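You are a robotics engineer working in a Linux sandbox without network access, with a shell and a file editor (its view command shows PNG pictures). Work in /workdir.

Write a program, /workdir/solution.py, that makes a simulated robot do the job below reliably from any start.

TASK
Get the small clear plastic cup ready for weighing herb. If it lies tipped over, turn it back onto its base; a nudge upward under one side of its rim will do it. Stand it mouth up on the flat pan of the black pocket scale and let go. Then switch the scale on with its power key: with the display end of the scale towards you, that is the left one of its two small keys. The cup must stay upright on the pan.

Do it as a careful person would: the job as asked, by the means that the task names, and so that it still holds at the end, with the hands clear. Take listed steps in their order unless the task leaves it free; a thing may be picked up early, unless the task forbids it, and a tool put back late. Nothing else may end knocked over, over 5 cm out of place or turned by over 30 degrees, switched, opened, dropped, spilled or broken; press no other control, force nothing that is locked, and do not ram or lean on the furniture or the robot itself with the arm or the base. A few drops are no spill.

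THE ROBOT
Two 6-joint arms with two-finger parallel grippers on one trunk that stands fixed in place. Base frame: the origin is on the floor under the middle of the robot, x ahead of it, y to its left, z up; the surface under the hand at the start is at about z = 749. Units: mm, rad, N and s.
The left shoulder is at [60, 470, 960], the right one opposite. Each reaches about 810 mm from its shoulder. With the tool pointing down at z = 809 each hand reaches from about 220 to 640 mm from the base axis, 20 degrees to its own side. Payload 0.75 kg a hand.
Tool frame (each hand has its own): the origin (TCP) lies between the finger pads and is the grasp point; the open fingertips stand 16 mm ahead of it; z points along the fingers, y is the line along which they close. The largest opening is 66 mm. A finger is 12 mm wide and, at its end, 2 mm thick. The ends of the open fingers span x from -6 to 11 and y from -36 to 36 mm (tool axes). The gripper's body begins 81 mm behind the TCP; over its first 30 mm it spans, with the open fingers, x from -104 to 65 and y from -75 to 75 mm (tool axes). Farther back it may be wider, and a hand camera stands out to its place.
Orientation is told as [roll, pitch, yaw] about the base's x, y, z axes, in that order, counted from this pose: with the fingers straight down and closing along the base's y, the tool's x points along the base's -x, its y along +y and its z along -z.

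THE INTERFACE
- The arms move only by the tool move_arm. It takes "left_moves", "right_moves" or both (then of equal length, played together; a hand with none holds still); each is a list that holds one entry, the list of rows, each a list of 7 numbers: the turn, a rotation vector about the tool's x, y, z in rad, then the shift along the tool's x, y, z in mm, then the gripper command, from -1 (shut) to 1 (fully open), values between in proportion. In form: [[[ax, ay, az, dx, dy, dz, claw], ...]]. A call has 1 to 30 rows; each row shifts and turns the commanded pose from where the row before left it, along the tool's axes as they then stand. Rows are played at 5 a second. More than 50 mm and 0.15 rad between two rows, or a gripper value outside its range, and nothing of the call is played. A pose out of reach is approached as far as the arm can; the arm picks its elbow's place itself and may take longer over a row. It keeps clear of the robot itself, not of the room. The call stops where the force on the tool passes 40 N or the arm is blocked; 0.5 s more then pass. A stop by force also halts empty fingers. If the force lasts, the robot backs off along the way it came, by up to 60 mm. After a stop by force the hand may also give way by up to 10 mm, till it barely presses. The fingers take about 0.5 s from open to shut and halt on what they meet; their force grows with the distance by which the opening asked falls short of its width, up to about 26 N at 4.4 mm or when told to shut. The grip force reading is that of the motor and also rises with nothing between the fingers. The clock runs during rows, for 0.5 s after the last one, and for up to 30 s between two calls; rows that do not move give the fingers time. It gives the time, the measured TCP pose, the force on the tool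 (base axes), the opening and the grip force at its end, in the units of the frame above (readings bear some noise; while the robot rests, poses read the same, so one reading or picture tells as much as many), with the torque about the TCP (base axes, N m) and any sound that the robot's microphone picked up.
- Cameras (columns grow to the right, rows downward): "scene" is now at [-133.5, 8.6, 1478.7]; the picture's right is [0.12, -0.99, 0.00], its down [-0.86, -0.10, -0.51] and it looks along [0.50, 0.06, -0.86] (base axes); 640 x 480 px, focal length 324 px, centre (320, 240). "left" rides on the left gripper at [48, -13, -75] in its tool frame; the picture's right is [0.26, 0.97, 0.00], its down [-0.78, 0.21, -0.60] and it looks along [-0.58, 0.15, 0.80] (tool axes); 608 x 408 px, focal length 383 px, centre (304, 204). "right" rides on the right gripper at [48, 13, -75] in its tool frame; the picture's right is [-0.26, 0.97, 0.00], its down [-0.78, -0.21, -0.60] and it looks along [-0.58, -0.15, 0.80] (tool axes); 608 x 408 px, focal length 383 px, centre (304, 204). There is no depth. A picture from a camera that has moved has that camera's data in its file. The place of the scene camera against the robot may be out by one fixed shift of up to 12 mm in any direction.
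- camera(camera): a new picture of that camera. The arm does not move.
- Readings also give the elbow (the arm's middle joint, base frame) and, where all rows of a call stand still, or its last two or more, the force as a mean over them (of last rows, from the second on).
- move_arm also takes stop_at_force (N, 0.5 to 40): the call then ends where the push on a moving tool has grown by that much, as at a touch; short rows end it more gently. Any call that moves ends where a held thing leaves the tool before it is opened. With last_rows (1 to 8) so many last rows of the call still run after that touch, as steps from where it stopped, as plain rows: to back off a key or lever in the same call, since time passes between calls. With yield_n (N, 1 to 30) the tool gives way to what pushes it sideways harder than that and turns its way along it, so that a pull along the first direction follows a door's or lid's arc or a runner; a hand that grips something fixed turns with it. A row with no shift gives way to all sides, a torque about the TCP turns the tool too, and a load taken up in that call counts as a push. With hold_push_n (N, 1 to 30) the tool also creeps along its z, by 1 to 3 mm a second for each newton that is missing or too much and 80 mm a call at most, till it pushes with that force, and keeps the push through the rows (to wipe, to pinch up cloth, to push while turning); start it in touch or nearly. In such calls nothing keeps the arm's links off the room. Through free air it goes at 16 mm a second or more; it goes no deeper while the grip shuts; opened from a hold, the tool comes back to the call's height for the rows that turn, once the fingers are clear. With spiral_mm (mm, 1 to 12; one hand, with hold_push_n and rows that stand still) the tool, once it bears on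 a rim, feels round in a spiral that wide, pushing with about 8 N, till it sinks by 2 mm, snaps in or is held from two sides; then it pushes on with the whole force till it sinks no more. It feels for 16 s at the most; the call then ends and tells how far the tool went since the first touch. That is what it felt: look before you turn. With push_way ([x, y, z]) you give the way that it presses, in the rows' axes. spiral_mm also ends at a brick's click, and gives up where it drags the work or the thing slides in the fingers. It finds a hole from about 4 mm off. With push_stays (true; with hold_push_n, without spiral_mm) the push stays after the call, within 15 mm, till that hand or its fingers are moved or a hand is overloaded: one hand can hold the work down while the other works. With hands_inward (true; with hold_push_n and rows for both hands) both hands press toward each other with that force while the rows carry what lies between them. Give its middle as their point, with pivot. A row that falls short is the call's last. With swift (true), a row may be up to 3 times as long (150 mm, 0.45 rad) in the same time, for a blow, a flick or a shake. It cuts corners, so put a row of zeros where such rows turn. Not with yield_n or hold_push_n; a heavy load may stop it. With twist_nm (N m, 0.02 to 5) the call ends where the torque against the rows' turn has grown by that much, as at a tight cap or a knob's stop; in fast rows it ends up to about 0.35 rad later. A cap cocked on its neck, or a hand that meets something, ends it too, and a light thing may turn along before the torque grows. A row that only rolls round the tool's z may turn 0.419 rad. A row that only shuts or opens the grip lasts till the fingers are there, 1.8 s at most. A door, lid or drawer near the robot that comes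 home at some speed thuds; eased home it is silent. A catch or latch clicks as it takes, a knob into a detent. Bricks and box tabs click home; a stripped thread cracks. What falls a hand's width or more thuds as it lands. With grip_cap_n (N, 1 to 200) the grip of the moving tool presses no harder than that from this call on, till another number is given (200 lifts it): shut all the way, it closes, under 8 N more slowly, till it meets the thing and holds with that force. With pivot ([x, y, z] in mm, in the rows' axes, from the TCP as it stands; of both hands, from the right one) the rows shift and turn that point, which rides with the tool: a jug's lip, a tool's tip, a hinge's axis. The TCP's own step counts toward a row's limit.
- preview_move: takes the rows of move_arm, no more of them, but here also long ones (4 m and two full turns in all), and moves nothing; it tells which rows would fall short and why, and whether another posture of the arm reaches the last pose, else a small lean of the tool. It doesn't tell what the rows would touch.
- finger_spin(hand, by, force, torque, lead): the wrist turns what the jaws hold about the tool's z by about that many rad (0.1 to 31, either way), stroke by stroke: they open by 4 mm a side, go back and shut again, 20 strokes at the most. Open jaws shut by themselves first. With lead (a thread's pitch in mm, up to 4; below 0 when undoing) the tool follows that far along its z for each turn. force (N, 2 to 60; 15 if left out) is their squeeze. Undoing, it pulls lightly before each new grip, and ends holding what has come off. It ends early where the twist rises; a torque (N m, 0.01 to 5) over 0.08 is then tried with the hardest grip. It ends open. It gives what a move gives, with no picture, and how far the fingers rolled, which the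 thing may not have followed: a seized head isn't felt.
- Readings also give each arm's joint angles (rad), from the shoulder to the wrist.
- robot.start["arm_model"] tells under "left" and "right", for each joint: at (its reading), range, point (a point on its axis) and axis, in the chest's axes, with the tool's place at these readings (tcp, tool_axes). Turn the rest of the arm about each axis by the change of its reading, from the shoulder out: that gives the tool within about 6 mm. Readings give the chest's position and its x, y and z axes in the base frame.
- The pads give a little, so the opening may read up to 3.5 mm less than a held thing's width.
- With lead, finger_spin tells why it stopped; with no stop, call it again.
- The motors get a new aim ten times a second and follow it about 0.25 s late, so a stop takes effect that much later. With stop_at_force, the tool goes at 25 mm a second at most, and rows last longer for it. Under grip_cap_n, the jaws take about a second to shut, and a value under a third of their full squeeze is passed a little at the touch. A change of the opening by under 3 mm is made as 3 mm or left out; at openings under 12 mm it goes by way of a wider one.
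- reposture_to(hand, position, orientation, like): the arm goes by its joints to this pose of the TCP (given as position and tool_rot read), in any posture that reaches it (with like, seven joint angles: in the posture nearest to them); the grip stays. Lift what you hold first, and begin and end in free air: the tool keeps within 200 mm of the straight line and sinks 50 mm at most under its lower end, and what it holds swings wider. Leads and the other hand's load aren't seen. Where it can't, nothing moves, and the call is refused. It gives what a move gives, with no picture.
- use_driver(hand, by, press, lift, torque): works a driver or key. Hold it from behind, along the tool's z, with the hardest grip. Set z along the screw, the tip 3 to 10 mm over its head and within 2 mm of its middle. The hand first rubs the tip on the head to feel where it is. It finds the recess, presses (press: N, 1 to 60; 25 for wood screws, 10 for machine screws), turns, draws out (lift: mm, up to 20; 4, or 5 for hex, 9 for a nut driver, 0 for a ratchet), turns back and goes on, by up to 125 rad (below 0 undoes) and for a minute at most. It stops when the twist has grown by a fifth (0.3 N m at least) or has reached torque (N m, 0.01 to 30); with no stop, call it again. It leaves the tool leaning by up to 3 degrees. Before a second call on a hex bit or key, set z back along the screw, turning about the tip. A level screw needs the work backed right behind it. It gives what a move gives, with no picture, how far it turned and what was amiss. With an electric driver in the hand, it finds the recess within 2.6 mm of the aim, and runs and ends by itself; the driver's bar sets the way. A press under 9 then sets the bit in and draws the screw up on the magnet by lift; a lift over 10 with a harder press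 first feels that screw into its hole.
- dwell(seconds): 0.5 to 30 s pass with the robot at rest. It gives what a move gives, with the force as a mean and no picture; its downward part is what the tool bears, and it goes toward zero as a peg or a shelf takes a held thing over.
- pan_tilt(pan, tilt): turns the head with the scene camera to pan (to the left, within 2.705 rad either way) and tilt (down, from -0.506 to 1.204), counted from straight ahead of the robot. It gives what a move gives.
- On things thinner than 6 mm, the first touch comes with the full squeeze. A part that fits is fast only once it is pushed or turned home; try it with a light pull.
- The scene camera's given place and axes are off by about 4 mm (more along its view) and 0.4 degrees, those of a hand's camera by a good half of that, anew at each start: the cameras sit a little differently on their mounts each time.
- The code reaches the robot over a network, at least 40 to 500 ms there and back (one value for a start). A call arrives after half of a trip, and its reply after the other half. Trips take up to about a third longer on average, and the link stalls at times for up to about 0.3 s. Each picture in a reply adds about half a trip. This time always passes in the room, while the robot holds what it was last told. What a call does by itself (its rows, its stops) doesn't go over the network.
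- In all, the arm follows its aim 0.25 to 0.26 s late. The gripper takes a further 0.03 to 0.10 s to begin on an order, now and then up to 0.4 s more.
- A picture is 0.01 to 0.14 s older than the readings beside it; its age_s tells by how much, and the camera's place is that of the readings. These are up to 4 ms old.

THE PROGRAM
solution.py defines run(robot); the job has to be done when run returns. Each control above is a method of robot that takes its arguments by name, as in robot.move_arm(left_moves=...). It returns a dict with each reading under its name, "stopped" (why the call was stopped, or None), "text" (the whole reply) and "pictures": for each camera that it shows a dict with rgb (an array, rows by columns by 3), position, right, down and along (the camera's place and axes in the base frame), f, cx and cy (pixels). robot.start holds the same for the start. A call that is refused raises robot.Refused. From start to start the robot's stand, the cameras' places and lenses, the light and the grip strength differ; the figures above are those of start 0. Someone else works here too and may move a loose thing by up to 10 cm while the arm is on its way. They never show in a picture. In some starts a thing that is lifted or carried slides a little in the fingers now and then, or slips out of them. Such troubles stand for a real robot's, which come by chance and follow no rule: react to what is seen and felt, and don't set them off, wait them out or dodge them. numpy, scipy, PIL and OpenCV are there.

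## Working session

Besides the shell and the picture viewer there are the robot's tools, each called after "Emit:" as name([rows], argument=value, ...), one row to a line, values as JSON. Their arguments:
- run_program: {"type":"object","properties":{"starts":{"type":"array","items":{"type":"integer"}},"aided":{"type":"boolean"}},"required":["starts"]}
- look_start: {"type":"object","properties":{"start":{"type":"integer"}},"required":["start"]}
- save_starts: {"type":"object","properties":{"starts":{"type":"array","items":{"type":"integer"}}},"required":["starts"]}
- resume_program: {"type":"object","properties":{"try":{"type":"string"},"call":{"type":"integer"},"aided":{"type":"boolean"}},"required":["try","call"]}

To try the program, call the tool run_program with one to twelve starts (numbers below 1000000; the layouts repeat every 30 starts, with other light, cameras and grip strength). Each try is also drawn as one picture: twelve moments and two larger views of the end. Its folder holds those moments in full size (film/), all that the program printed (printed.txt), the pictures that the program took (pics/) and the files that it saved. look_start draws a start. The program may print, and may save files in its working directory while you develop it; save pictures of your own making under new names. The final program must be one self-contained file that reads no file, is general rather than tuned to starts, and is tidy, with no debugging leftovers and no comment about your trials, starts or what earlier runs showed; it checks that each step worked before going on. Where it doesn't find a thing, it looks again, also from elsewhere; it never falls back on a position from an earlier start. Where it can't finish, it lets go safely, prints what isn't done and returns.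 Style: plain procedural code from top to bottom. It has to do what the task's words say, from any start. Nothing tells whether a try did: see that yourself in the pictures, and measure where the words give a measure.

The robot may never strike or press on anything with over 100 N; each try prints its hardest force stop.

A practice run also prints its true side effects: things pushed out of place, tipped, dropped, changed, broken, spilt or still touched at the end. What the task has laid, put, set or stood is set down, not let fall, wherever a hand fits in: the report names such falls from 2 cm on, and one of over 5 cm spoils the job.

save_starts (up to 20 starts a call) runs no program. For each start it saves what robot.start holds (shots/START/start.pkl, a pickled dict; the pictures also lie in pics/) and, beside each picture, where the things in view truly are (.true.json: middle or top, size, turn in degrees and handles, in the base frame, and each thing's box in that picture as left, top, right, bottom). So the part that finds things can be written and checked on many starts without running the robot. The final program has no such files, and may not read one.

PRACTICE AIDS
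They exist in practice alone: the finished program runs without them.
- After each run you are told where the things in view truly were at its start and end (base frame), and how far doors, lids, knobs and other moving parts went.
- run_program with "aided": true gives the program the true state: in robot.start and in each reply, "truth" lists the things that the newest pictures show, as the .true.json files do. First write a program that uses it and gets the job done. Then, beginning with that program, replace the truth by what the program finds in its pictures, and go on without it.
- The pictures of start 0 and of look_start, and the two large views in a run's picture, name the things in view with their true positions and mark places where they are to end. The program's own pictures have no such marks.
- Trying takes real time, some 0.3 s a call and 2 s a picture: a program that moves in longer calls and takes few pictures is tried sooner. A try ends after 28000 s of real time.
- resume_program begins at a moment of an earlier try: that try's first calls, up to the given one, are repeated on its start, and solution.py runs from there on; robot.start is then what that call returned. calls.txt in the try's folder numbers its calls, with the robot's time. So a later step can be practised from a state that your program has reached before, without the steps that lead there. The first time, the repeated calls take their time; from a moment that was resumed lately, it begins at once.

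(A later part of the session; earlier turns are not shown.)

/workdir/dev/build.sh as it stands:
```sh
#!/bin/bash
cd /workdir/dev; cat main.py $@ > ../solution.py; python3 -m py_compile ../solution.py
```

```bash
cd /workdir && sed -n 330,660p dev/main.py
```

```text
    rgb = blurred(view["rgb"], 1.5)
    rows, cols = np.nonzero(np.ptp(rgb, axis=2) > 0.7 * rgb.mean(axis=2) + 20.0)
    spots = on_level(view, np.column_stack([cols, rows]), TABLE_Z + CLUTTER_HEIGHT)
    return 5.0 * np.unique(np.round(spots[np.linalg.norm(spots - WORK_MIDDLE, axis=1) < 330.0] / 5.0), axis=0)


# ---------------------------------------------------------------- calibration

def fit_mount(arm, views):
    """Find the camera's shift on its mount from the edges of the open fingers."""
    first = placed(dict(arm, mount=np.zeros(3)), views[0], arm["offset"])
    points, normals = [], []
    for side in (-1, 1):
        for edge, count in zip(FINGER_EDGES, (40, 40, 8)):
            ends = first["p"] + finger_points(edge, first["width"], side) @ first["R"].T
            run = np.diff(project(first, ends), axis=0)[0]
            points += list(ends[0] + np.outer(np.linspace(0.03, 0.97, count), ends[1] - ends[0]))
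            normals += [np.array([run[1], -run[0]]) / length(run)] * count
    points, normals = np.array(points), np.array(normals)
    logs = [blurred(np.log(view["grey"] + 15.0), 1.2) for view in views]
    slopes = [np.dstack(np.gradient(log)[::-1]) for log in logs]
    best = np.zeros(3)
    for step, reach in ((0.7, 11), (0.15, 5)):
        grid = np.stack(np.meshgrid(*[np.arange(-reach, reach + 1)] * 3), axis=-1)
        shifts = best + step * grid.reshape(-1, 3)
        pixels = project(first, points - (shifts @ first["R"].T)[:, None])
        score = sum(np.tanh(np.abs((sample(slope, pixels) * normals).sum(axis=2)) / 0.04).mean(axis=1)
                    for slope in slopes)
        best = shifts[score.argmax()]
    arm["mount"] = best


def worktop_texture(view, ground):
    """The worktop's marbling at the ground points, and where nothing covers it."""
    grey = blurred(view["grey"], 1.2)
    pixels = project(view, ground)
    usual = np.median(grey[view["free"] > 0])
    bare = sample(view["free"] * (grey < 1.6 * usual), pixels) > 0.99
    bare = cv2.erode(bare.astype(np.uint8), np.ones((9, 9), np.uint8)).astype(np.float32)
    log = np.log(sample(grey, pixels) + 10.0)
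    return (log - blurred(log * bare, 7) / (blurred(bare, 7) + 1e-6)) * bare, bare


def worktop_matches(one, two):
    """Pixels of two views that show the same spots of the worktop."""
    middle = np.mean([on_level(view, view["centre"], TABLE_Z) for view in (one, two)], axis=0)
    steps = np.arange(-200.0, 200.0, 0.8)
    ground = middle + np.stack(np.meshgrid(steps, steps, [0.0]), axis=-1)[:, :, 0]
    (first, bare_one), (second, bare_two) = worktop_texture(one, ground), worktop_texture(two, ground)
    half, search, pairs = 16, 22, []
    edge = half + search
    for row in range(edge, len(steps) - edge, 16):
        for col in range(edge, len(steps) - edge, 16):
            patch = np.s_[row - half:row + half + 1, col - half:col + half + 1]
            if bare_one[patch].min() < 1 or bare_two[patch].min() < 1:
                continue
            around = second[row - edge:row + edge + 1, col - edge:col + edge + 1]
            fit = cv2.matchTemplate(around, first[patch], cv2.TM_CCOEFF_NORMED)
            _, top, _, (x, y) = cv2.minMaxLoc(fit)
            if top < 0.7 or min(x, y) == 0 or max(x, y) == 2 * search:
                continue
            peak = [at + 0.5 * (a - b) / (a + b - 2 * top - 1e-9) - search for at, a, b in
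                    ((x, fit[y, x - 1], fit[y, x + 1]), (y, fit[y - 1, x], fit[y + 1, x]))]
            spot = ground[row, col]
            pairs.append([project(one, spot), project(two, spot + 0.8 * np.array([*peak, 0.0]))])
    return np.array(pairs).reshape(-1, 2, 2)


def fit_offsets(arm, views):
    """Find the joints' zero offsets and the worktop's height from how the worktop moves between views."""
    doubt = np.r_[OFFSET_SPREAD, 15.0, np.tile(JOINT_PLAY, len(views))]
    x = np.r_[arm["offset"], np.zeros(len(doubt) - 6)] / doubt
    for _ in range(2):
        views = [placed(arm, view, x[:6] * doubt[:6]) for view in views]
        links = [(a, b, worktop_matches(views[a], views[b])) for b in range(len(views)) for a in range(b)]

        def misfit(x):
            values = x * doubt
            moved = [placed(arm, view, values[:6] + play) for view, play in zip(views, values[7:].reshape(-1, 6))]
            gaps = np.vstack([project(moved[b], on_level(moved[a], pairs[:, 0], TABLE_Z + values[6])) - pairs[:, 1]
                              for a, b, pairs in links])
            return np.r_[(gaps / (1.0 + (gaps ** 2).sum(axis=1, keepdims=True) / slack ** 2) ** 0.45).ravel(), x]

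        for slack in (10.0, 1.0):
            fit = least_squares(misfit, x, max_nfev=25)
            x = fit.x
        agreeing = np.sum(np.abs(fit.fun[:-len(x)]) < 0.6) // 2
        if agreeing < 100 or np.abs(x).max() > 4.0:
            return False
    arm["offset"], arm["table"] = x[:6] * doubt[:6], TABLE_Z + x[6] * doubt[6]
    return True


# ---------------------------------------------------------------- the cup

def cup_rings(cup):
    """Points round the cup's base and round its rim."""
    axis = cup["axis"]
    across = np.cross(axis, [1.0, 0.0, 0.0] if abs(axis[0]) < 0.7 else [0.0, 1.0, 0.0])
    across /= length(across)
    angles = np.linspace(0.0, 2 * np.pi, 40, endpoint=False)
    ring = np.outer(np.cos(angles), across) + np.outer(np.sin(angles), np.cross(axis, across))
    half = axis * CUP_HEIGHT / 2
    return np.vstack([cup["centre"] - half + CUP_BASE_R * ring, cup["centre"] + half + CUP_RIM_R * ring])


def cup_outline(view, cup):
    """Evenly spread points of the cup's silhouette, with their outward normals in the picture."""
    rings = cup_rings(cup)
    pixels = project(view, rings)
    order = cv2.convexHull(pixels.astype(np.float32), returnPoints=False)[:, 0]
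    order = np.r_[order, order[0]]
    run = np.r_[0.0, np.cumsum(np.linalg.norm(np.diff(pixels[order], axis=0), axis=1))]
    marks = np.linspace(0.0, run[-1], 72, endpoint=False)
    points = np.column_stack([np.interp(marks, run, rings[order, k]) for k in range(3)])
    shown = project(view, points)
    along = np.roll(shown, -1, axis=0) - np.roll(shown, 1, axis=0)
    normals = along[:, ::-1] * [1.0, -1.0] / (np.linalg.norm(along, axis=1, keepdims=True) + 1e-9)
    return points, normals * np.sign(np.sum(normals * (shown - shown.mean(axis=0))))


def bright_edges(view, pixels, normals, reach):
    """How far along each normal the picture falls from bright to dark, and whether it does."""
    steps = np.linspace(-reach, reach, 41)
    lines = pixels[:, None] + steps[:, None] * normals[:, None]
    profile, free = sample(view["smooth"], lines), sample(view["free"], lines) > 0.99
    fall = np.maximum(profile[:, :-1] - profile[:, 1:], 0.0) * (free[:, :-1] & free[:, 1:])
    darker = np.minimum.accumulate(np.where(free, profile, 255.0)[:, ::-1], axis=1)[:, ::-1]
    fall *= darker[:, 1:] < view["dark"]
    peak = fall.argmax(axis=1)[:, None]
    near = np.abs(np.arange(40) - peak) * (reach / 20.0) <= max(2.0, reach / 20.0)
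    weight = np.maximum(fall - 0.3 * fall.max(axis=1, keepdims=True), 0.0) * near
    offset = (weight * (steps[:-1] + reach / 40.0)).sum(axis=1) / (weight.sum(axis=1) + 1e-9)
    return offset, (fall * near).sum(axis=1) > 0.25 * view["dark"]


def fit_cup(view, cup, sway, reaches):
    """Move a guessed cup until its silhouette lies on the picture's edges, and rate the match."""
    guess = cup
    spin = np.zeros(3)
    for reach in reaches:
        points, normals = cup_outline(view, cup)
        pixels = project(view, points)
        size = view["f"] / length(cup["centre"] - view["eye"])
        offset, found = bright_edges(view, pixels, normals, max(reach * size, 2.5))
        if found.sum() < 12:
            return dict(cup, match=0.0, shown=0.0)
        arms = points - cup["centre"]
        moves = [np.eye(3)[k] + 0 * arms for k in range(3)] + [np.cross(np.eye(3)[k], arms) / 20.0 for k in range(3)]
        slopes = np.column_stack([((project(view, points + 0.1 * move) - pixels) * normals).sum(axis=1) * 10
                                  for move in moves]) / size
        stiffness = np.array([1e-3, 1e-3, 0.02, *(0.05 / np.array(sway))])
        pull = np.r_[guess["centre"] - cup["centre"], -20.0 * spin]
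        step = np.zeros(6)
        for _ in range(4):
            miss = offset / size - slopes @ step
            weight = found / (1.0 + (miss / (0.25 * reach)) ** 2)
            step = np.linalg.solve(slopes.T @ (weight[:, None] * slopes) + np.diag(stiffness ** 2),
                                   slopes.T @ (weight * offset / size) + stiffness ** 2 * pull)
        spin += step[3:] / 20.0
        cup = dict(cup, centre=cup["centre"] + step[:3], axis=turn(step[3:] / 20.0) @ cup["axis"])
    shown = sample(view["free"], pixels) > 0.99
    snug = found & (np.abs(offset - size * slopes @ step) < max(0.5 * size, 0.8))
    inner = project(view, cup["centre"] + np.multiply.outer([0.3, 0.6, 0.85], points - cup["centre"]))
    filled = sample(view["smooth"], inner)[sample(view["free"], inner) > 0.99] > 0.9 * view["dark"]
    match = (snug & shown).sum() / max(shown.sum(), 24) * (filled.mean() if filled.size else 0.0)
    return dict(cup, match=float(match), shown=float(shown.mean()))


def resting_cups(spot, table):
    """The ways in which a cup can rest at a spot."""
    centre = np.array([spot[0], spot[1], table + CUP_HEIGHT / 2])
    lying = [np.cos(CUP_SLANT) * level(heading) + np.sin(CUP_SLANT) * UP for heading in np.arange(8) * np.pi / 4]
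    return [{"centre": centre, "axis": axis} for axis in [UP, *lying]]


def pale_spots(view, table):
    """Places where a pale patch about as wide as the cup has dark ground round it, likeliest first."""
    steps = np.arange(-300.0, 300.0, 2.0)
    middle = on_level(view, view["centre"], table + CUP_HEIGHT / 2)
    ground = middle + np.stack(np.meshgrid(steps, steps, [0.0]), axis=-1)[:, :, 0]
    bright = view["free"] * (view["smooth"] > view["dark"])
    pale = bright * (np.ptp(view["rgb"], axis=2) < 0.3 * view["grey"])
    free, bright, pale = (sample(mask, project(view, ground)) for mask in (view["free"], bright, pale))
    radius = 2.0 * np.hypot(*np.mgrid[-17:18, -17:18])
    core, ring = 1.0 * (radius < CUP_BASE_R), 1.0 * (np.abs(radius - CUP_RIM_R - 8.0) < 4.0)
    crowding = (cv2.filter2D(bright, -1, ring) + 1.0) / (cv2.filter2D(free, -1, ring) + 1.0)
    score = blurred(cv2.filter2D(pale, -1, core / core.sum()) * (1.0 - crowding), 1.5)
    peaks = (score >= cv2.dilate(score, np.ones((11, 11), np.uint8))) & (score > 0.3)
    return ground[peaks][np.argsort(-score[peaks])]


def find_cup(view, table):
    """The cup's pose, or None."""
    fits = []
    for spot in pale_spots(view, table)[:6]:
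        for guess in resting_cups(spot, table):
            sway = (0.02, 0.02, 3.0 if guess["axis"][2] < UPRIGHT else 0.02)
            cup = fit_cup(view, guess, sway, FIT_REACHES)
            lift = cup["centre"][2] - guess["centre"][2]
            cup["rating"] = cup["match"] - (max(abs(lift - PAN_Z / 2) - PAN_Z / 2, 0.0) / 30.0) ** 2
            if cup["rating"] > 0.65 and cup["rating"] * cup["shown"] > 0.5:
                fits.append(cup)
    return max(fits, key=lambda cup: cup["rating"], default=None)


def foot_of(cup):
    """The point that lies a cup's height below the middle of the rim."""
    return cup["centre"] + (cup["axis"] / 2 - UP) * CUP_HEIGHT


def base_contrast(view, cup):
    """How much brighter the picture is just inside the cup's base than just outside it."""
    ring = project(view, np.split(cup_rings(cup), 2)[0])
    middle = ring.mean(axis=0)
    inside, outside = (sample(view["smooth"], middle + size * (ring - middle)) for size in (0.9, 1.06))
    return np.mean(inside - outside)


def held_foot(view):
    """The way from the TCP to the spot that the held cup would stand on, however it has slid or swung."""
    guess = {"centre": view["p"] + view["R"] @ RIM_IN_HAND - UP * CUP_HEIGHT / 2, "axis": UP}
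    cup = fit_cup(view, guess, (0.02, 0.02, 0.02), FIT_REACHES)
    if cup["match"] < 0.4:
        return foot_of(guess) - view["p"]
    rim = foot_of(cup) + CUP_HEIGHT * UP
    axes = [turn(view["R"][:, 1] * swing) @ UP for swing in np.radians(np.arange(-30, 31))]
    contrasts = [base_contrast(view, {"centre": rim - axis * CUP_HEIGHT / 2, "axis": axis}) for axis in axes]
    axis = axes[np.argmax(contrasts)]
    return rim - CUP_HEIGHT * axis - CUP_BASE_R * length(axis[:2]) * UP - view["p"]


# ---------------------------------------------------------------- the scale

def scale_points(scale, along, across, rise=0.0):
    """Points given from the display's middle: towards the pan, and towards the power key."""
    along, across = np.broadcast_arrays(along, across)
    ahead = level(scale["heading"])
    return scale["display"] + rise * UP + along[..., None] * ahead + across[..., None] * np.cross(UP, ahead)


def pan_of(scale):
    return scale_points(scale, PAN_OFFSET, 0.0, PAN_Z - KEY_Z)


def displays(view, table):
    """Bright oblongs of the display's size on a dark ground, as rough scale poses."""
    found = []
    for share in (0.25, 0.6):
        bright = view["smooth"] > view["dark"] + share * (np.percentile(view["smooth"], 99.95) - view["dark"])
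        for contour in cv2.findContours(bright.astype(np.uint8), cv2.RETR_LIST, cv2.CHAIN_APPROX_NONE)[0]:
            if len(contour) < 20:
                continue
            ground = on_level(view, contour[:, 0], table + KEY_Z)[:, :2].astype(np.float32)
            middle, (a, b), angle = cv2.minAreaRect(ground)
            heading = np.radians(angle + (90.0 if a > b else 0.0))
            if 21 < max(a, b) < 36 and 9 < min(a, b) < 19.5 and cv2.contourArea(ground) > 0.8 * a * b:
                found.append({"display": np.array([*middle, table + KEY_Z]), "heading": heading})
    return found


def key_label(view, scale, across):
    """Pixel, strength and elongation of the white print on a key, sought round its place."""
    along_grid, across_grid = np.meshgrid(np.arange(-6, 6.1, 0.25), np.arange(-8, 8.1, 0.25), indexing="ij")
    pixels = project(view, scale_points(scale, along_grid, across + across_grid))
    patch = blurred(sample(view["grey"], pixels), 1.0)
    ink = cv2.morphologyEx(patch, cv2.MORPH_TOPHAT, np.ones((25, 1), np.uint8))
    inside = (np.abs(along_grid) < 2.6) & (np.abs(across_grid) < 4.0)
    body = blurred(ink, 4.0)
    row, col = np.unravel_index(np.argmax(body * inside), ink.shape)
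    spot = np.array([along_grid[row, col], across_grid[row, col]])
    for _ in range(4):
        window = (np.abs(along_grid - spot[0]) < 2.2) & (np.abs(across_grid - spot[1]) < 2.7)
        weight = np.maximum(ink - 0.3 * ink[window].max(), 0.0) * window + 1e-9
        spot = np.array([np.average(along_grid, weights=weight), np.average(across_grid, weights=weight)])
    spread = np.average((across_grid - spot[1]) ** 2 - (along_grid - spot[0]) ** 2, weights=weight)
    clear = sample(view["free"], pixels)[window].min() > 0.99
    strength = body[row, col] / np.median(patch[window]) if clear else 0.0
    return project(view, scale_points(scale, spot[0], across + spot[1])), strength, spread


def digits_shown(view, scale):
    """Whether dark digits stand on the display."""
    along, across = np.meshgrid(np.arange(-4.0, 4.1, 0.2), np.arange(-10.5, 10.6, 0.2), indexing="ij")
    patch = blurred(sample(view["grey"], project(view, scale_points(scale, along, across))), 1.0)
    ink = cv2.morphologyEx(patch, cv2.MORPH_BLACKHAT, np.ones((15, 15), np.uint8))
    return bool(np.mean(ink > 0.08 * np.median(patch)) > 0.12)


def find_scale(view, table):
    """The scale's pose from its display and the two key labels ('ON' is the wide one), or None."""
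    for scale in displays(view, table):
        for _ in range(2):
            labels = [key_label(view, scale, side * KEY_OFFSET) for side in (1, -1)]
            (power, _, wide), (tare, _, narrow) = sorted(labels, key=lambda label: -label[2])
            ends = on_level(view, [power, tare], scale["display"][2])
            ends = view["eye"] + (ends - view["eye"]) * 2 * KEY_OFFSET / max(length(ends[0] - ends[1]), 1.0)
            scale = {"display": ends.mean(axis=0), "heading": heading_of(ends[0] - ends[1]) - np.pi / 2}
        legible = min(label[1] for label in labels) > 0.06 and wide - narrow > 0.3
        if legible and abs(scale["display"][2] - table - KEY_Z) < 20.0:
            return dict(scale, on=digits_shown(view, scale))
    return None


def rough_places(picture, area):
    """Pale patches of about this area on the worktop in a scene picture, likeliest first."""
    view = make_view(picture)
    x, y = np.meshgrid(np.arange(200.0, 660.0, 2.0), np.arange(-400.0, 400.0, 2.0))
    ground = np.dstack([x, y, np.full_like(x, TABLE_Z + PAN_Z)])
    rgb = sample(view["rgb"], project(view, ground))
    grey = rgb.mean(axis=2)
    pale = (grey > 1.8 * np.percentile(grey, 30) + 35.0) & (np.ptp(rgb, axis=2) < 0.4 * grey)
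    count, labels = cv2.connectedComponents(pale.astype(np.uint8))
    rated = []
    for patch in (labels == label for label in range(1, count)):
        around = cv2.dilate(patch.astype(np.uint8), np.ones((11, 11), np.uint8)) > 0
        crowding = np.mean(grey[around & ~patch] > 0.6 * np.median(grey[patch]))
        place = ground[patch].mean(axis=0)
        misfit = abs(np.log(4.0 * patch.sum() / area)) + 2.0 * crowding + length(place - WORK_MIDDLE) / 400.0
        rated.append((misfit, place))
    return [place for misfit, place in sorted(rated, key=lambda item: item[0])[:2] if misfit < 1.6]


# ---------------------------------------------------------------- getting about

def raised(p):
    return np.array([p[0], p[1], max(p[2], SAFE_Z)])


def reaches(arm, places, R):
    """Whether the tool can come down to these places and pass through them without a wrist flip."""
```

```bash
cd /workdir && sed -n 660,980p dev/main.py
```

```text
    """Whether the tool can come down to these places and pass through them without a wrist flip."""
    postures = []
    for p in [*places, raised(places[0])]:
        postures.append(posture(arm, p, R))
        if postures[-1] is None or np.abs(postures[-1] - postures[0]).max() > 1.6:
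            return False
    return True


def brushes(clutter, places, R):
    """Whether a low part of the hand would meet the clutter at one of these places."""
    for p in places:
        for middle, radius in LOW_PARTS:
            gaps = clutter - (p + R @ middle)
            if np.any((np.hypot(gaps[:, 0], gaps[:, 1]) < radius) & (gaps[:, 2] > -10.0)):
                return True
    return False


def move_to_height(robot, arm, z, pace=15.0):
    """Move the tool straight up or down."""
    here, R = tool_pose(arm)
    q = inverse(arm, np.array([here[0], here[1], z]), R, arm["q"] + arm["offset"])
    return q is not None and glide(robot, arm, [q - arm["offset"]], pace, learn=z > here[2])


def hover(robot, arm, p, R):
    """Come to rest just above a tool pose, on the arc along which the shoulder alone leads down to it."""
    q = posture(arm, p, R)
    if q is None:
        return False
    q = q + arm["offset"]
    q[1] += HOVER_HEIGHT / forward(arm, q)[2][2, 1]
    return go(robot, arm, *forward(arm, q)[:2], 10.0, 1.5)


def swing(robot, arm, z, lean=(0.0, 0.0, 0.0)):
    """Aim at a height by the shoulder alone, so that the other joints drag nothing; then lean on sideways."""
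    aim = inverse(arm, *arm["aim"], arm["q"])
    aim = arm["q"] if aim is None else aim
    p, _, jacobian = forward(arm, arm["q"] + arm["offset"])
    change = (z - p[2]) / jacobian[2, 1]
    arm["way"][1] = change > 0
    aims = [np.r_[aim[0], arm["q"][1] + share * change + lag_of(arm)[1], aim[2:]] for share in (0.25, 0.5, 0.75, 1.0)]
    play(robot, arm, aims + [aims[-1] + np.r_[np.linalg.solve(jacobian[:3, :3], lean), 0.0, 0.0, 0.0]])


def travel(robot, arm, p, R, within=6.0):
    """Go to a pose, by way of the safe height unless it is close by."""
    here, axes = tool_pose(arm)
    if length((p - here)[:2]) > 30.0 or length(turn_of(axes.T @ R)) > 0.2:
        if here[2] < SAFE_Z - 15.0:
            move_to_height(robot, arm, SAFE_Z, 25.0)
        if p[2] < SAFE_Z and not go(robot, arm, raised(p), R, 40.0, 25.0):
            return False
    return go(robot, arm, p, R, within=within)


def park(robot, arm):
    if not arm["parked"]:
        arm["parked"] = travel(robot, arm, PARKING * [1.0, arm["side"], 1.0], TOOL_DOWN, 30.0)


def calibrate(robot, arm):
    """Learn the camera's mount and the joints' offsets from views of the worktop."""
    views = []
    for x, y, height, heading, tilt in CALIBRATION_POSES:
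        R = attitude(-arm["side"] * np.radians(heading), np.radians(tilt))
        travel(robot, arm, WORK_MIDDLE + [x, -arm["side"] * y, height], R, 30.0)
        views.append(look(robot, arm))
        if len(views) >= 4:
            fit_mount(arm, views)
            if fit_offsets(arm, views):
                return
    raise Unfinished(f"the {arm['name']} arm could not be calibrated")


def take_over(robot, arms, arm):
    """Make this the working arm, first in the list, with the other one out of the way."""
    arms.sort(key=lambda other: other is not arm)
    park(robot, arms[1])
    arm["parked"] = False
    if arm["table"] is None:
        calibrate(robot, arm)


def choose(robot, arms, plans):
    """The arm and attitude of the first plan (arm, attitude, places) in reach, clear of clutter if one is."""
    for arm, R, places in sorted(plans, key=lambda plan: brushes(arms[0]["clutter"], plan[2], plan[1])):
        if reaches(arm, places, R):
            take_over(robot, arms, arm)
            return arm, R
    return None, None


def overhand(arms):
    """Arms and attitudes with the hand reaching across the worktop and its camera looking straight down."""
    return [(arm, attitude(-arm["side"] * np.radians(heading), TILT))
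            for arm in arms for heading in (85, 78, 92, 71, 100, 64, 110, 125, 50, 30, 10)]


def lookout(spot, height, R):
    """The tool place at this height from which the camera has a spot ahead of the fingers."""
    return np.array([spot[0], spot[1], TABLE_Z + height]) - 40.0 * level(heading_of(R[:, 2]))


def places_to_look(robot, near, area):
    """Spots and heights: where a thing should be, what the scene camera suggests, then all round."""
    if near is not None:
        yield near, 120.0
    for place in rough_places(robot.camera(camera="scene")["pictures"]["scene"], area):
        yield place, 130.0
    for x, y in SEARCH_STEPS:
        yield (WORK_MIDDLE if near is None else near) + [x, y, 0.0], 190.0


def seek(robot, arms, name, find, near, area):
    """A thing and the view that shows it, from a hand camera above it."""
    for spot, height in places_to_look(robot, near, area):
        arm, R = choose(robot, arms, [(arm, R, [lookout(spot, height, R)]) for arm, R in overhand(arms)])
        if arm:
            travel(robot, arm, lookout(spot, height, R), R, 15.0)
            set_jaws(robot, arm, FULL_OPENING)
            view = look(robot, arm)
            thing = find(view, arm["table"])
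            if thing:
                return thing, view
    raise Unfinished(f"the {name} is nowhere to be seen")


# ---------------------------------------------------------------- righting the cup

def nudge_route(cup, R):
    """Tool places: above the cup, before its mouth, up under its rim, and on over its base's edge."""
    mouth = level(heading_of(cup["axis"]))
    top = cup["centre"] + cup["axis"] * CUP_HEIGHT / 2 + CUP_RIM_R * np.cross(cup["axis"], np.cross(UP, mouth))
    steps = ((12, 38), (12, -21), (-2, -21), (-13, -11), (-26, -4), (-42, 0))
    return [top + out * mouth + up * UP - R @ TIP_CORNER for out, up in steps]


def right_cup(robot, arms, cup):
    """Tip the lying cup onto its base with a fingertip; returns where to look for it next."""
    push = heading_of(-cup["axis"])
    attitudes = [attitude(push + np.radians(skew), TILT) for skew in sorted(range(-63, 64, 7), key=abs)]
    arm, R = choose(robot, arms, [(arm, R, nudge_route(cup, R))
                                  for some in (attitudes[:11], attitudes[11:]) for arm in arms for R in some])
    if not arm:
        raise Unfinished("neither hand reaches into the cup's mouth")
    set_jaws(robot, arm, 0.0)
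    if not travel(robot, arm, nudge_route(cup, R)[0], R):
        return cup["centre"]
    seen = find_cup(look(robot, arm), arm["table"])
    if not seen or length(seen["centre"] - cup["centre"]) > 12.0 or seen["axis"] @ cup["axis"] < 0.97:
        return (seen or cup)["centre"]
    route = nudge_route(seen, R)
    if reaches(arm, route, R) and go(robot, arm, route[1], R, 15.0, 2.0):
        glide(robot, arm, [posture(arm, p, R) for p in route[2:]], 6.0, learn=False)
    move_to_height(robot, arm, SAFE_Z)
    return seen["centre"] + 2 * CUP_BASE_R * level(push)


# ---------------------------------------------------------------- moving the cup

def holding_place(foot, R):
    """Where the tool is when it holds, by the rim, a cup that stands on this spot."""
    return foot + CUP_HEIGHT * UP - R @ RIM_IN_HAND


def holds_cup(arm):
    return arm["claw"] < -0.99 and 2 * CUP_BASE_R < arm["width"] < 2 * CUP_RIM_R + 4.0


def pick_up(robot, arm, cup, R):
    """Grip the standing cup across its rim; returns the spot it stands on, or None."""
    set_jaws(robot, arm, 2 * CUP_RIM_R + 16.0)
    if not travel(robot, arm, holding_place(foot_of(cup), R) + 35.0 * UP, R, 4.0):
        return None
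    seen = find_cup(look(robot, arm), arm["table"])
    if not seen or length(seen["centre"] - cup["centre"]) > 15.0 or seen["axis"][2] < UPRIGHT:
        return None
    grip = holding_place(foot_of(seen), R)
    if not (go(robot, arm, grip + 16.0 * UP, R, 15.0, 2.5) and go(robot, arm, grip, R, 10.0, 2.0)):
        return None
    set_jaws(robot, arm, 0.0, grip_cap_n=5.0)
    return foot_of(seen) if holds_cup(arm) else None


def carrying_z(arm, R):
    return holding_place(UP * (arm["table"] + CARRY_HEIGHT), R)[2]


def carry(robot, arm, p, R):
    """Take the held cup, just high enough to clear the scale, to above a tool place."""
    z = carrying_z(arm, R)
    if tool_pose(arm)[0][2] < z - 6.0 and not move_to_height(robot, arm, z, 10.0):
        return False
    return holds_cup(arm) and go(robot, arm, np.array([p[0], p[1], z]), R, 20.0, 7.0) and holds_cup(arm)


def scale_viewpoint(arm, scale, R):
    """The tool place from which the camera sees the display past the held cup and the fingers."""
    eye = UP * carrying_z(arm, R) + R @ arm["camera"][0]
    ray = R @ arm["camera"][1] @ [0.45 * arm["side"], -0.3, 1.0]
    return UP * carrying_z(arm, R) + scale["display"] - eye - ray * (scale["display"][2] - eye[2]) / ray[2]


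def let_go(robot, arm, p, R):
    """Set a held cup down with the tool at this pose, open the fingers and withdraw upwards."""
    if holds_cup(arm):
        hover(robot, arm, p, R)
        swing(robot, arm, p[2] - 2.5)
    set_jaws(robot, arm, min(arm["width"] + 20.0, FULL_OPENING))
    if tool_pose(arm)[0][2] < SAFE_Z - 15.0:
        move_to_height(robot, arm, SAFE_Z)


def move_cup(robot, arms, cup, scale):
    """Put the standing cup on the pan, or back if the scale has gone; returns where to look for it next."""
    feet = [foot + lift * UP for foot in (foot_of(cup), pan_of(scale)) for lift in (-4.0, 35.0)]
    arm, R = choose(robot, arms, [(arm, R, [holding_place(foot, R) for foot in feet]) for arm, R in overhand(arms)])
    if not arm:
        raise Unfinished("neither hand reaches both the cup and the pan")
    spot = pick_up(robot, arm, cup, R)
    if spot is None:
        let_go(robot, arm, holding_place(foot_of(cup), R), R)
        return cup["centre"]
    viewpoint = scale_viewpoint(arm, scale, R)
    if not reaches(arm, [viewpoint], R):
        spot = pan_of(scale)
    elif carry(robot, arm, viewpoint, R):
        seen = find_scale(look(robot, arm), arm["table"])
        if seen and reaches(arm, [holding_place(pan_of(seen), R)], R):
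            spot = pan_of(seen)
    p = holding_place(spot, R)
    if holds_cup(arm) and carry(robot, arm, p, R):
        p = spot - held_foot(look(robot, arm))
    let_go(robot, arm, p, R)
    return tool_pose(arm)[0]


def stands_on_pan(cup, scale, within):
    miss = foot_of(cup) - pan_of(scale)
    return cup["axis"][2] > 0.98 and length(miss[:2]) < within and abs(miss[2]) < 7.0


# ---------------------------------------------------------------- switching on

def key_place(scale, R, height):
    """Where the tool is with its fingertip over the key's inner side; at its outer side the scale would rock."""
    return scale_points(scale, -1.0, KEY_OFFSET - 1.0, height) - R @ TIP_CORNER


def switch_on(robot, arms, scale, depth):
    """Press the power key once, unless the display shows digits; returns whether it does afterwards.

    The shut fingers slant away from the cup, which also lets the camera read the display free of glare.
    They push a little towards the display, as any push towards the near edge would tip the scale.
    """
    attitudes = [attitude(scale["heading"] + np.radians(skew), KEY_TILT) for skew in (170, 180, 160, 150, 195, 135)]
    arm, R = choose(robot, arms, [(arm, R, [key_place(scale, R, 28.0), key_place(scale, R, -depth)])
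                                  for arm in arms for R in attitudes])
    if not arm:
        raise Unfinished("neither hand reaches the power key")
    set_jaws(robot, arm, 0.0)
    if not travel(robot, arm, key_place(scale, R, 28.0), R, 3.0):
        return False
    seen = find_scale(look(robot, arm), arm["table"])
    if not seen or length(seen["display"] - scale["display"]) > 10.0:
        return False
    key = key_place(seen, R, 0.0)
    if not seen["on"] and hover(robot, arm, key, R):
        swing(robot, arm, key[2] - depth, lean=-3.0 * level(seen["heading"] + np.pi / 2))
        swing(robot, arm, key[2] + HOVER_HEIGHT)
        go(robot, arm, key_place(seen, R, 28.0), R, 15.0, 6.0)
        seen = find_scale(look(robot, arm), arm["table"])
    return bool(seen and seen["on"])


# ---------------------------------------------------------------- the job

def run(robot):
    """Look at how things stand and take the step that is due, until none is."""
    arms = [make_arm(robot, name) for name in ("right", "left")]
    cup_place = scale_place = None
    scale_on, depth, due = False, 6.0, 0
    try:
        for _ in range(16):
            cup, view = seek(robot, arms, "cup", find_cup, cup_place, CUP_AREA)
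            scale = find_scale(view, arms[0]["table"])
            cup_place, scale_place = cup["centre"], scale["display"] if scale else scale_place
            if cup["axis"][2] < UPRIGHT:
                due = 0
                cup_place = right_cup(robot, arms, cup)
                continue
            due = 1
            if not scale:
                scale, _ = seek(robot, arms, "scale", find_scale, scale_place, DISPLAY_AREA)
                scale_place = scale["display"]
            if not stands_on_pan(cup, scale, 7.0 if scale_on else 5.0):
                cup_place = move_cup(robot, arms, cup, scale)
            elif not scale_on:
                due = 2
                scale_on = switch_on(robot, arms, scale, depth)
                depth = min(depth + 3.0, 14.0)
            else:
                print("The cup stands on the pan and the scale is on.")
                break
        else:
            raise Unfinished("the same steps failed again and again")
    except (Unfinished, robot.Refused) as trouble:
        print(f"Not done: {', '.join(STEPS[due:])} ({trouble}).")
        here, R = tool_pose(arms[0])
        let_go(robot, arms[0], np.array([here[0], here[1], TABLE_Z + CUP_HEIGHT]), R)
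    park(robot, arms[0])
```

```bash
cd /workdir && cat dev/dbg.py && cat dev/sum.sh && dev/build.sh dbg.py && wc -l solution.py
```

```text
import pickle
np.set_printoptions(suppress=True, precision=1, linewidth=200)
LOGF = open('log.txt', 'w')
TRUTH = {}
VIEWS = []
CALLS = [0]
def say(*a):
    print(f'[{CALLS[0]}]', ' '.join(map(str, a)).replace('np.float64', '').replace('array', ''), file=LOGF, flush=True)
def _t(name):
    t = TRUTH.get(name)
    return t and (t.get('centre'), t.get('tilt'), t.get('yaw'))
def _spy(robot):
    cam, mv = robot.camera, robot.move_arm
    def camera(**kw):
        r = cam(**kw); CALLS[0] += 1
        for t in r.get('truth', []):
            old = TRUTH.get(t['name'])
            if t['name'] in ('pocket scale', 'kitchen timer') and old and length(np.subtract(old['centre'], t['centre'])) > 3:
                say('MOVED', t['name'], old['centre'], t['centre'], t['yaw'])
            TRUTH[t['name']] = t
        return r
    def move_arm(**kw):
        r = mv(**kw); CALLS[0] += 1
        if r['stopped'] or 'short by' in r['text']: say('STOP', r['stopped'], r['text'][:300].replace('\n', ' | '))
        return r
    robot.camera, robot.move_arm = camera, move_arm
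def _wrap(name, tell):
    f = globals()[name]
    def g(*a, **k):
        r = f(*a, **k); tell(r, *a); return r
    globals()[name] = g
def _look(v, robot, arm):
    VIEWS.append((CALLS[0], __import__('copy').deepcopy(arm), {k: (x.astype(np.uint8) if k == 'rgb' else x) for k, x in v.items() if k not in ('grey', 'smooth', 'free')}, dict(TRUTH)))
_wrap('look', _look)
_wrap('find_cup', lambda c, *a: say('  cup', c and (c['centre'], round(np.degrees(heading_of(c['axis']))), round(float(c['axis'][2]), 2), round(float(c['rating']), 2), round(c['shown'], 2)), 'true', _t('weighing cup')))
_wrap('find_scale', lambda s, *a: say('  scale', s and (s['display'], round(float(np.degrees(s['heading'])), 1), s['on']), 'true', _t('pocket scale')))
_wrap('held_foot', lambda f, v: say('  held', None if f is None else v['R'].T @ (f + CUP_HEIGHT * UP), v['width'], _t('weighing cup')))
_wrap('calibrate', lambda r, robot, arm: say('calibrated', arm['name'], np.degrees(arm['offset']), round(arm['table'], 1), arm['mount']))
_wrap('choose', lambda r, *a: say('choose', __import__('sys')._getframe(2).f_code.co_name, len(a[1][0]['clutter']), r[0] and (r[0]['name'], round(np.degrees(heading_of(r[1][:, 0]))))))
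_wrap('go', lambda r, robot, arm, p, *a: r or say('  GO FAILED', p, tool_pose(arm)[0] - p))
_wrap('pick_up', lambda r, robot, arm, *a: say('picked', r, arm['width']))
_wrap('stands_on_pan', lambda r, c, s, w: say('on pan', r, c['centre'] - UP * 17.5 - pan_of(s)))
_SW = {}
def _swing(r, robot, arm, z, *a):
    p, _, J = forward(arm, arm['q'] + arm['offset'])
    if z < p[2] + 1 and arm['way'][1] == 1:
        _SW['down'] = p; say('  landed', 'key' if arm['width'] < 10 else 'cup', p - _SW['goal'])
    else:
        say('  release', (p - _SW['down'] - J[:3, 1] * (p - _SW['down'])[2] / J[2, 1])[:2])
_wrap('swing', _swing)
_wrap('hover', lambda r, robot, arm, p, R: _SW.update(goal=p))
_run = run
def run(robot):
    _spy(robot)
    try:
        _run(robot)
    finally:
        pickle.dump(VIEWS, open('views.pkl', 'wb'))
#!/bin/bash
for d in /workdir/runs/$1_*; do echo "$(basename $d): calls $(tail -1 $d/calls.txt | cut -d' ' -f1) | $(grep -h 'held' $d/log.txt | sed 's/.*held \(\[[^]]*\]\).*/\1/' | tr '\n' ' ')| $(grep 'on pan True' $d/log.txt | tail -1 | sed 's/.*True//') | $(head -c 150 $d/printed.txt | tr '\n' ' ')"; grep -hE "MISCHIEF (moved|dropped|not)|STOP|MOVED|FAILED|None|left" $d/log.txt | grep -v "true None" | cut -c1-260; done
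1033 solution.py
```

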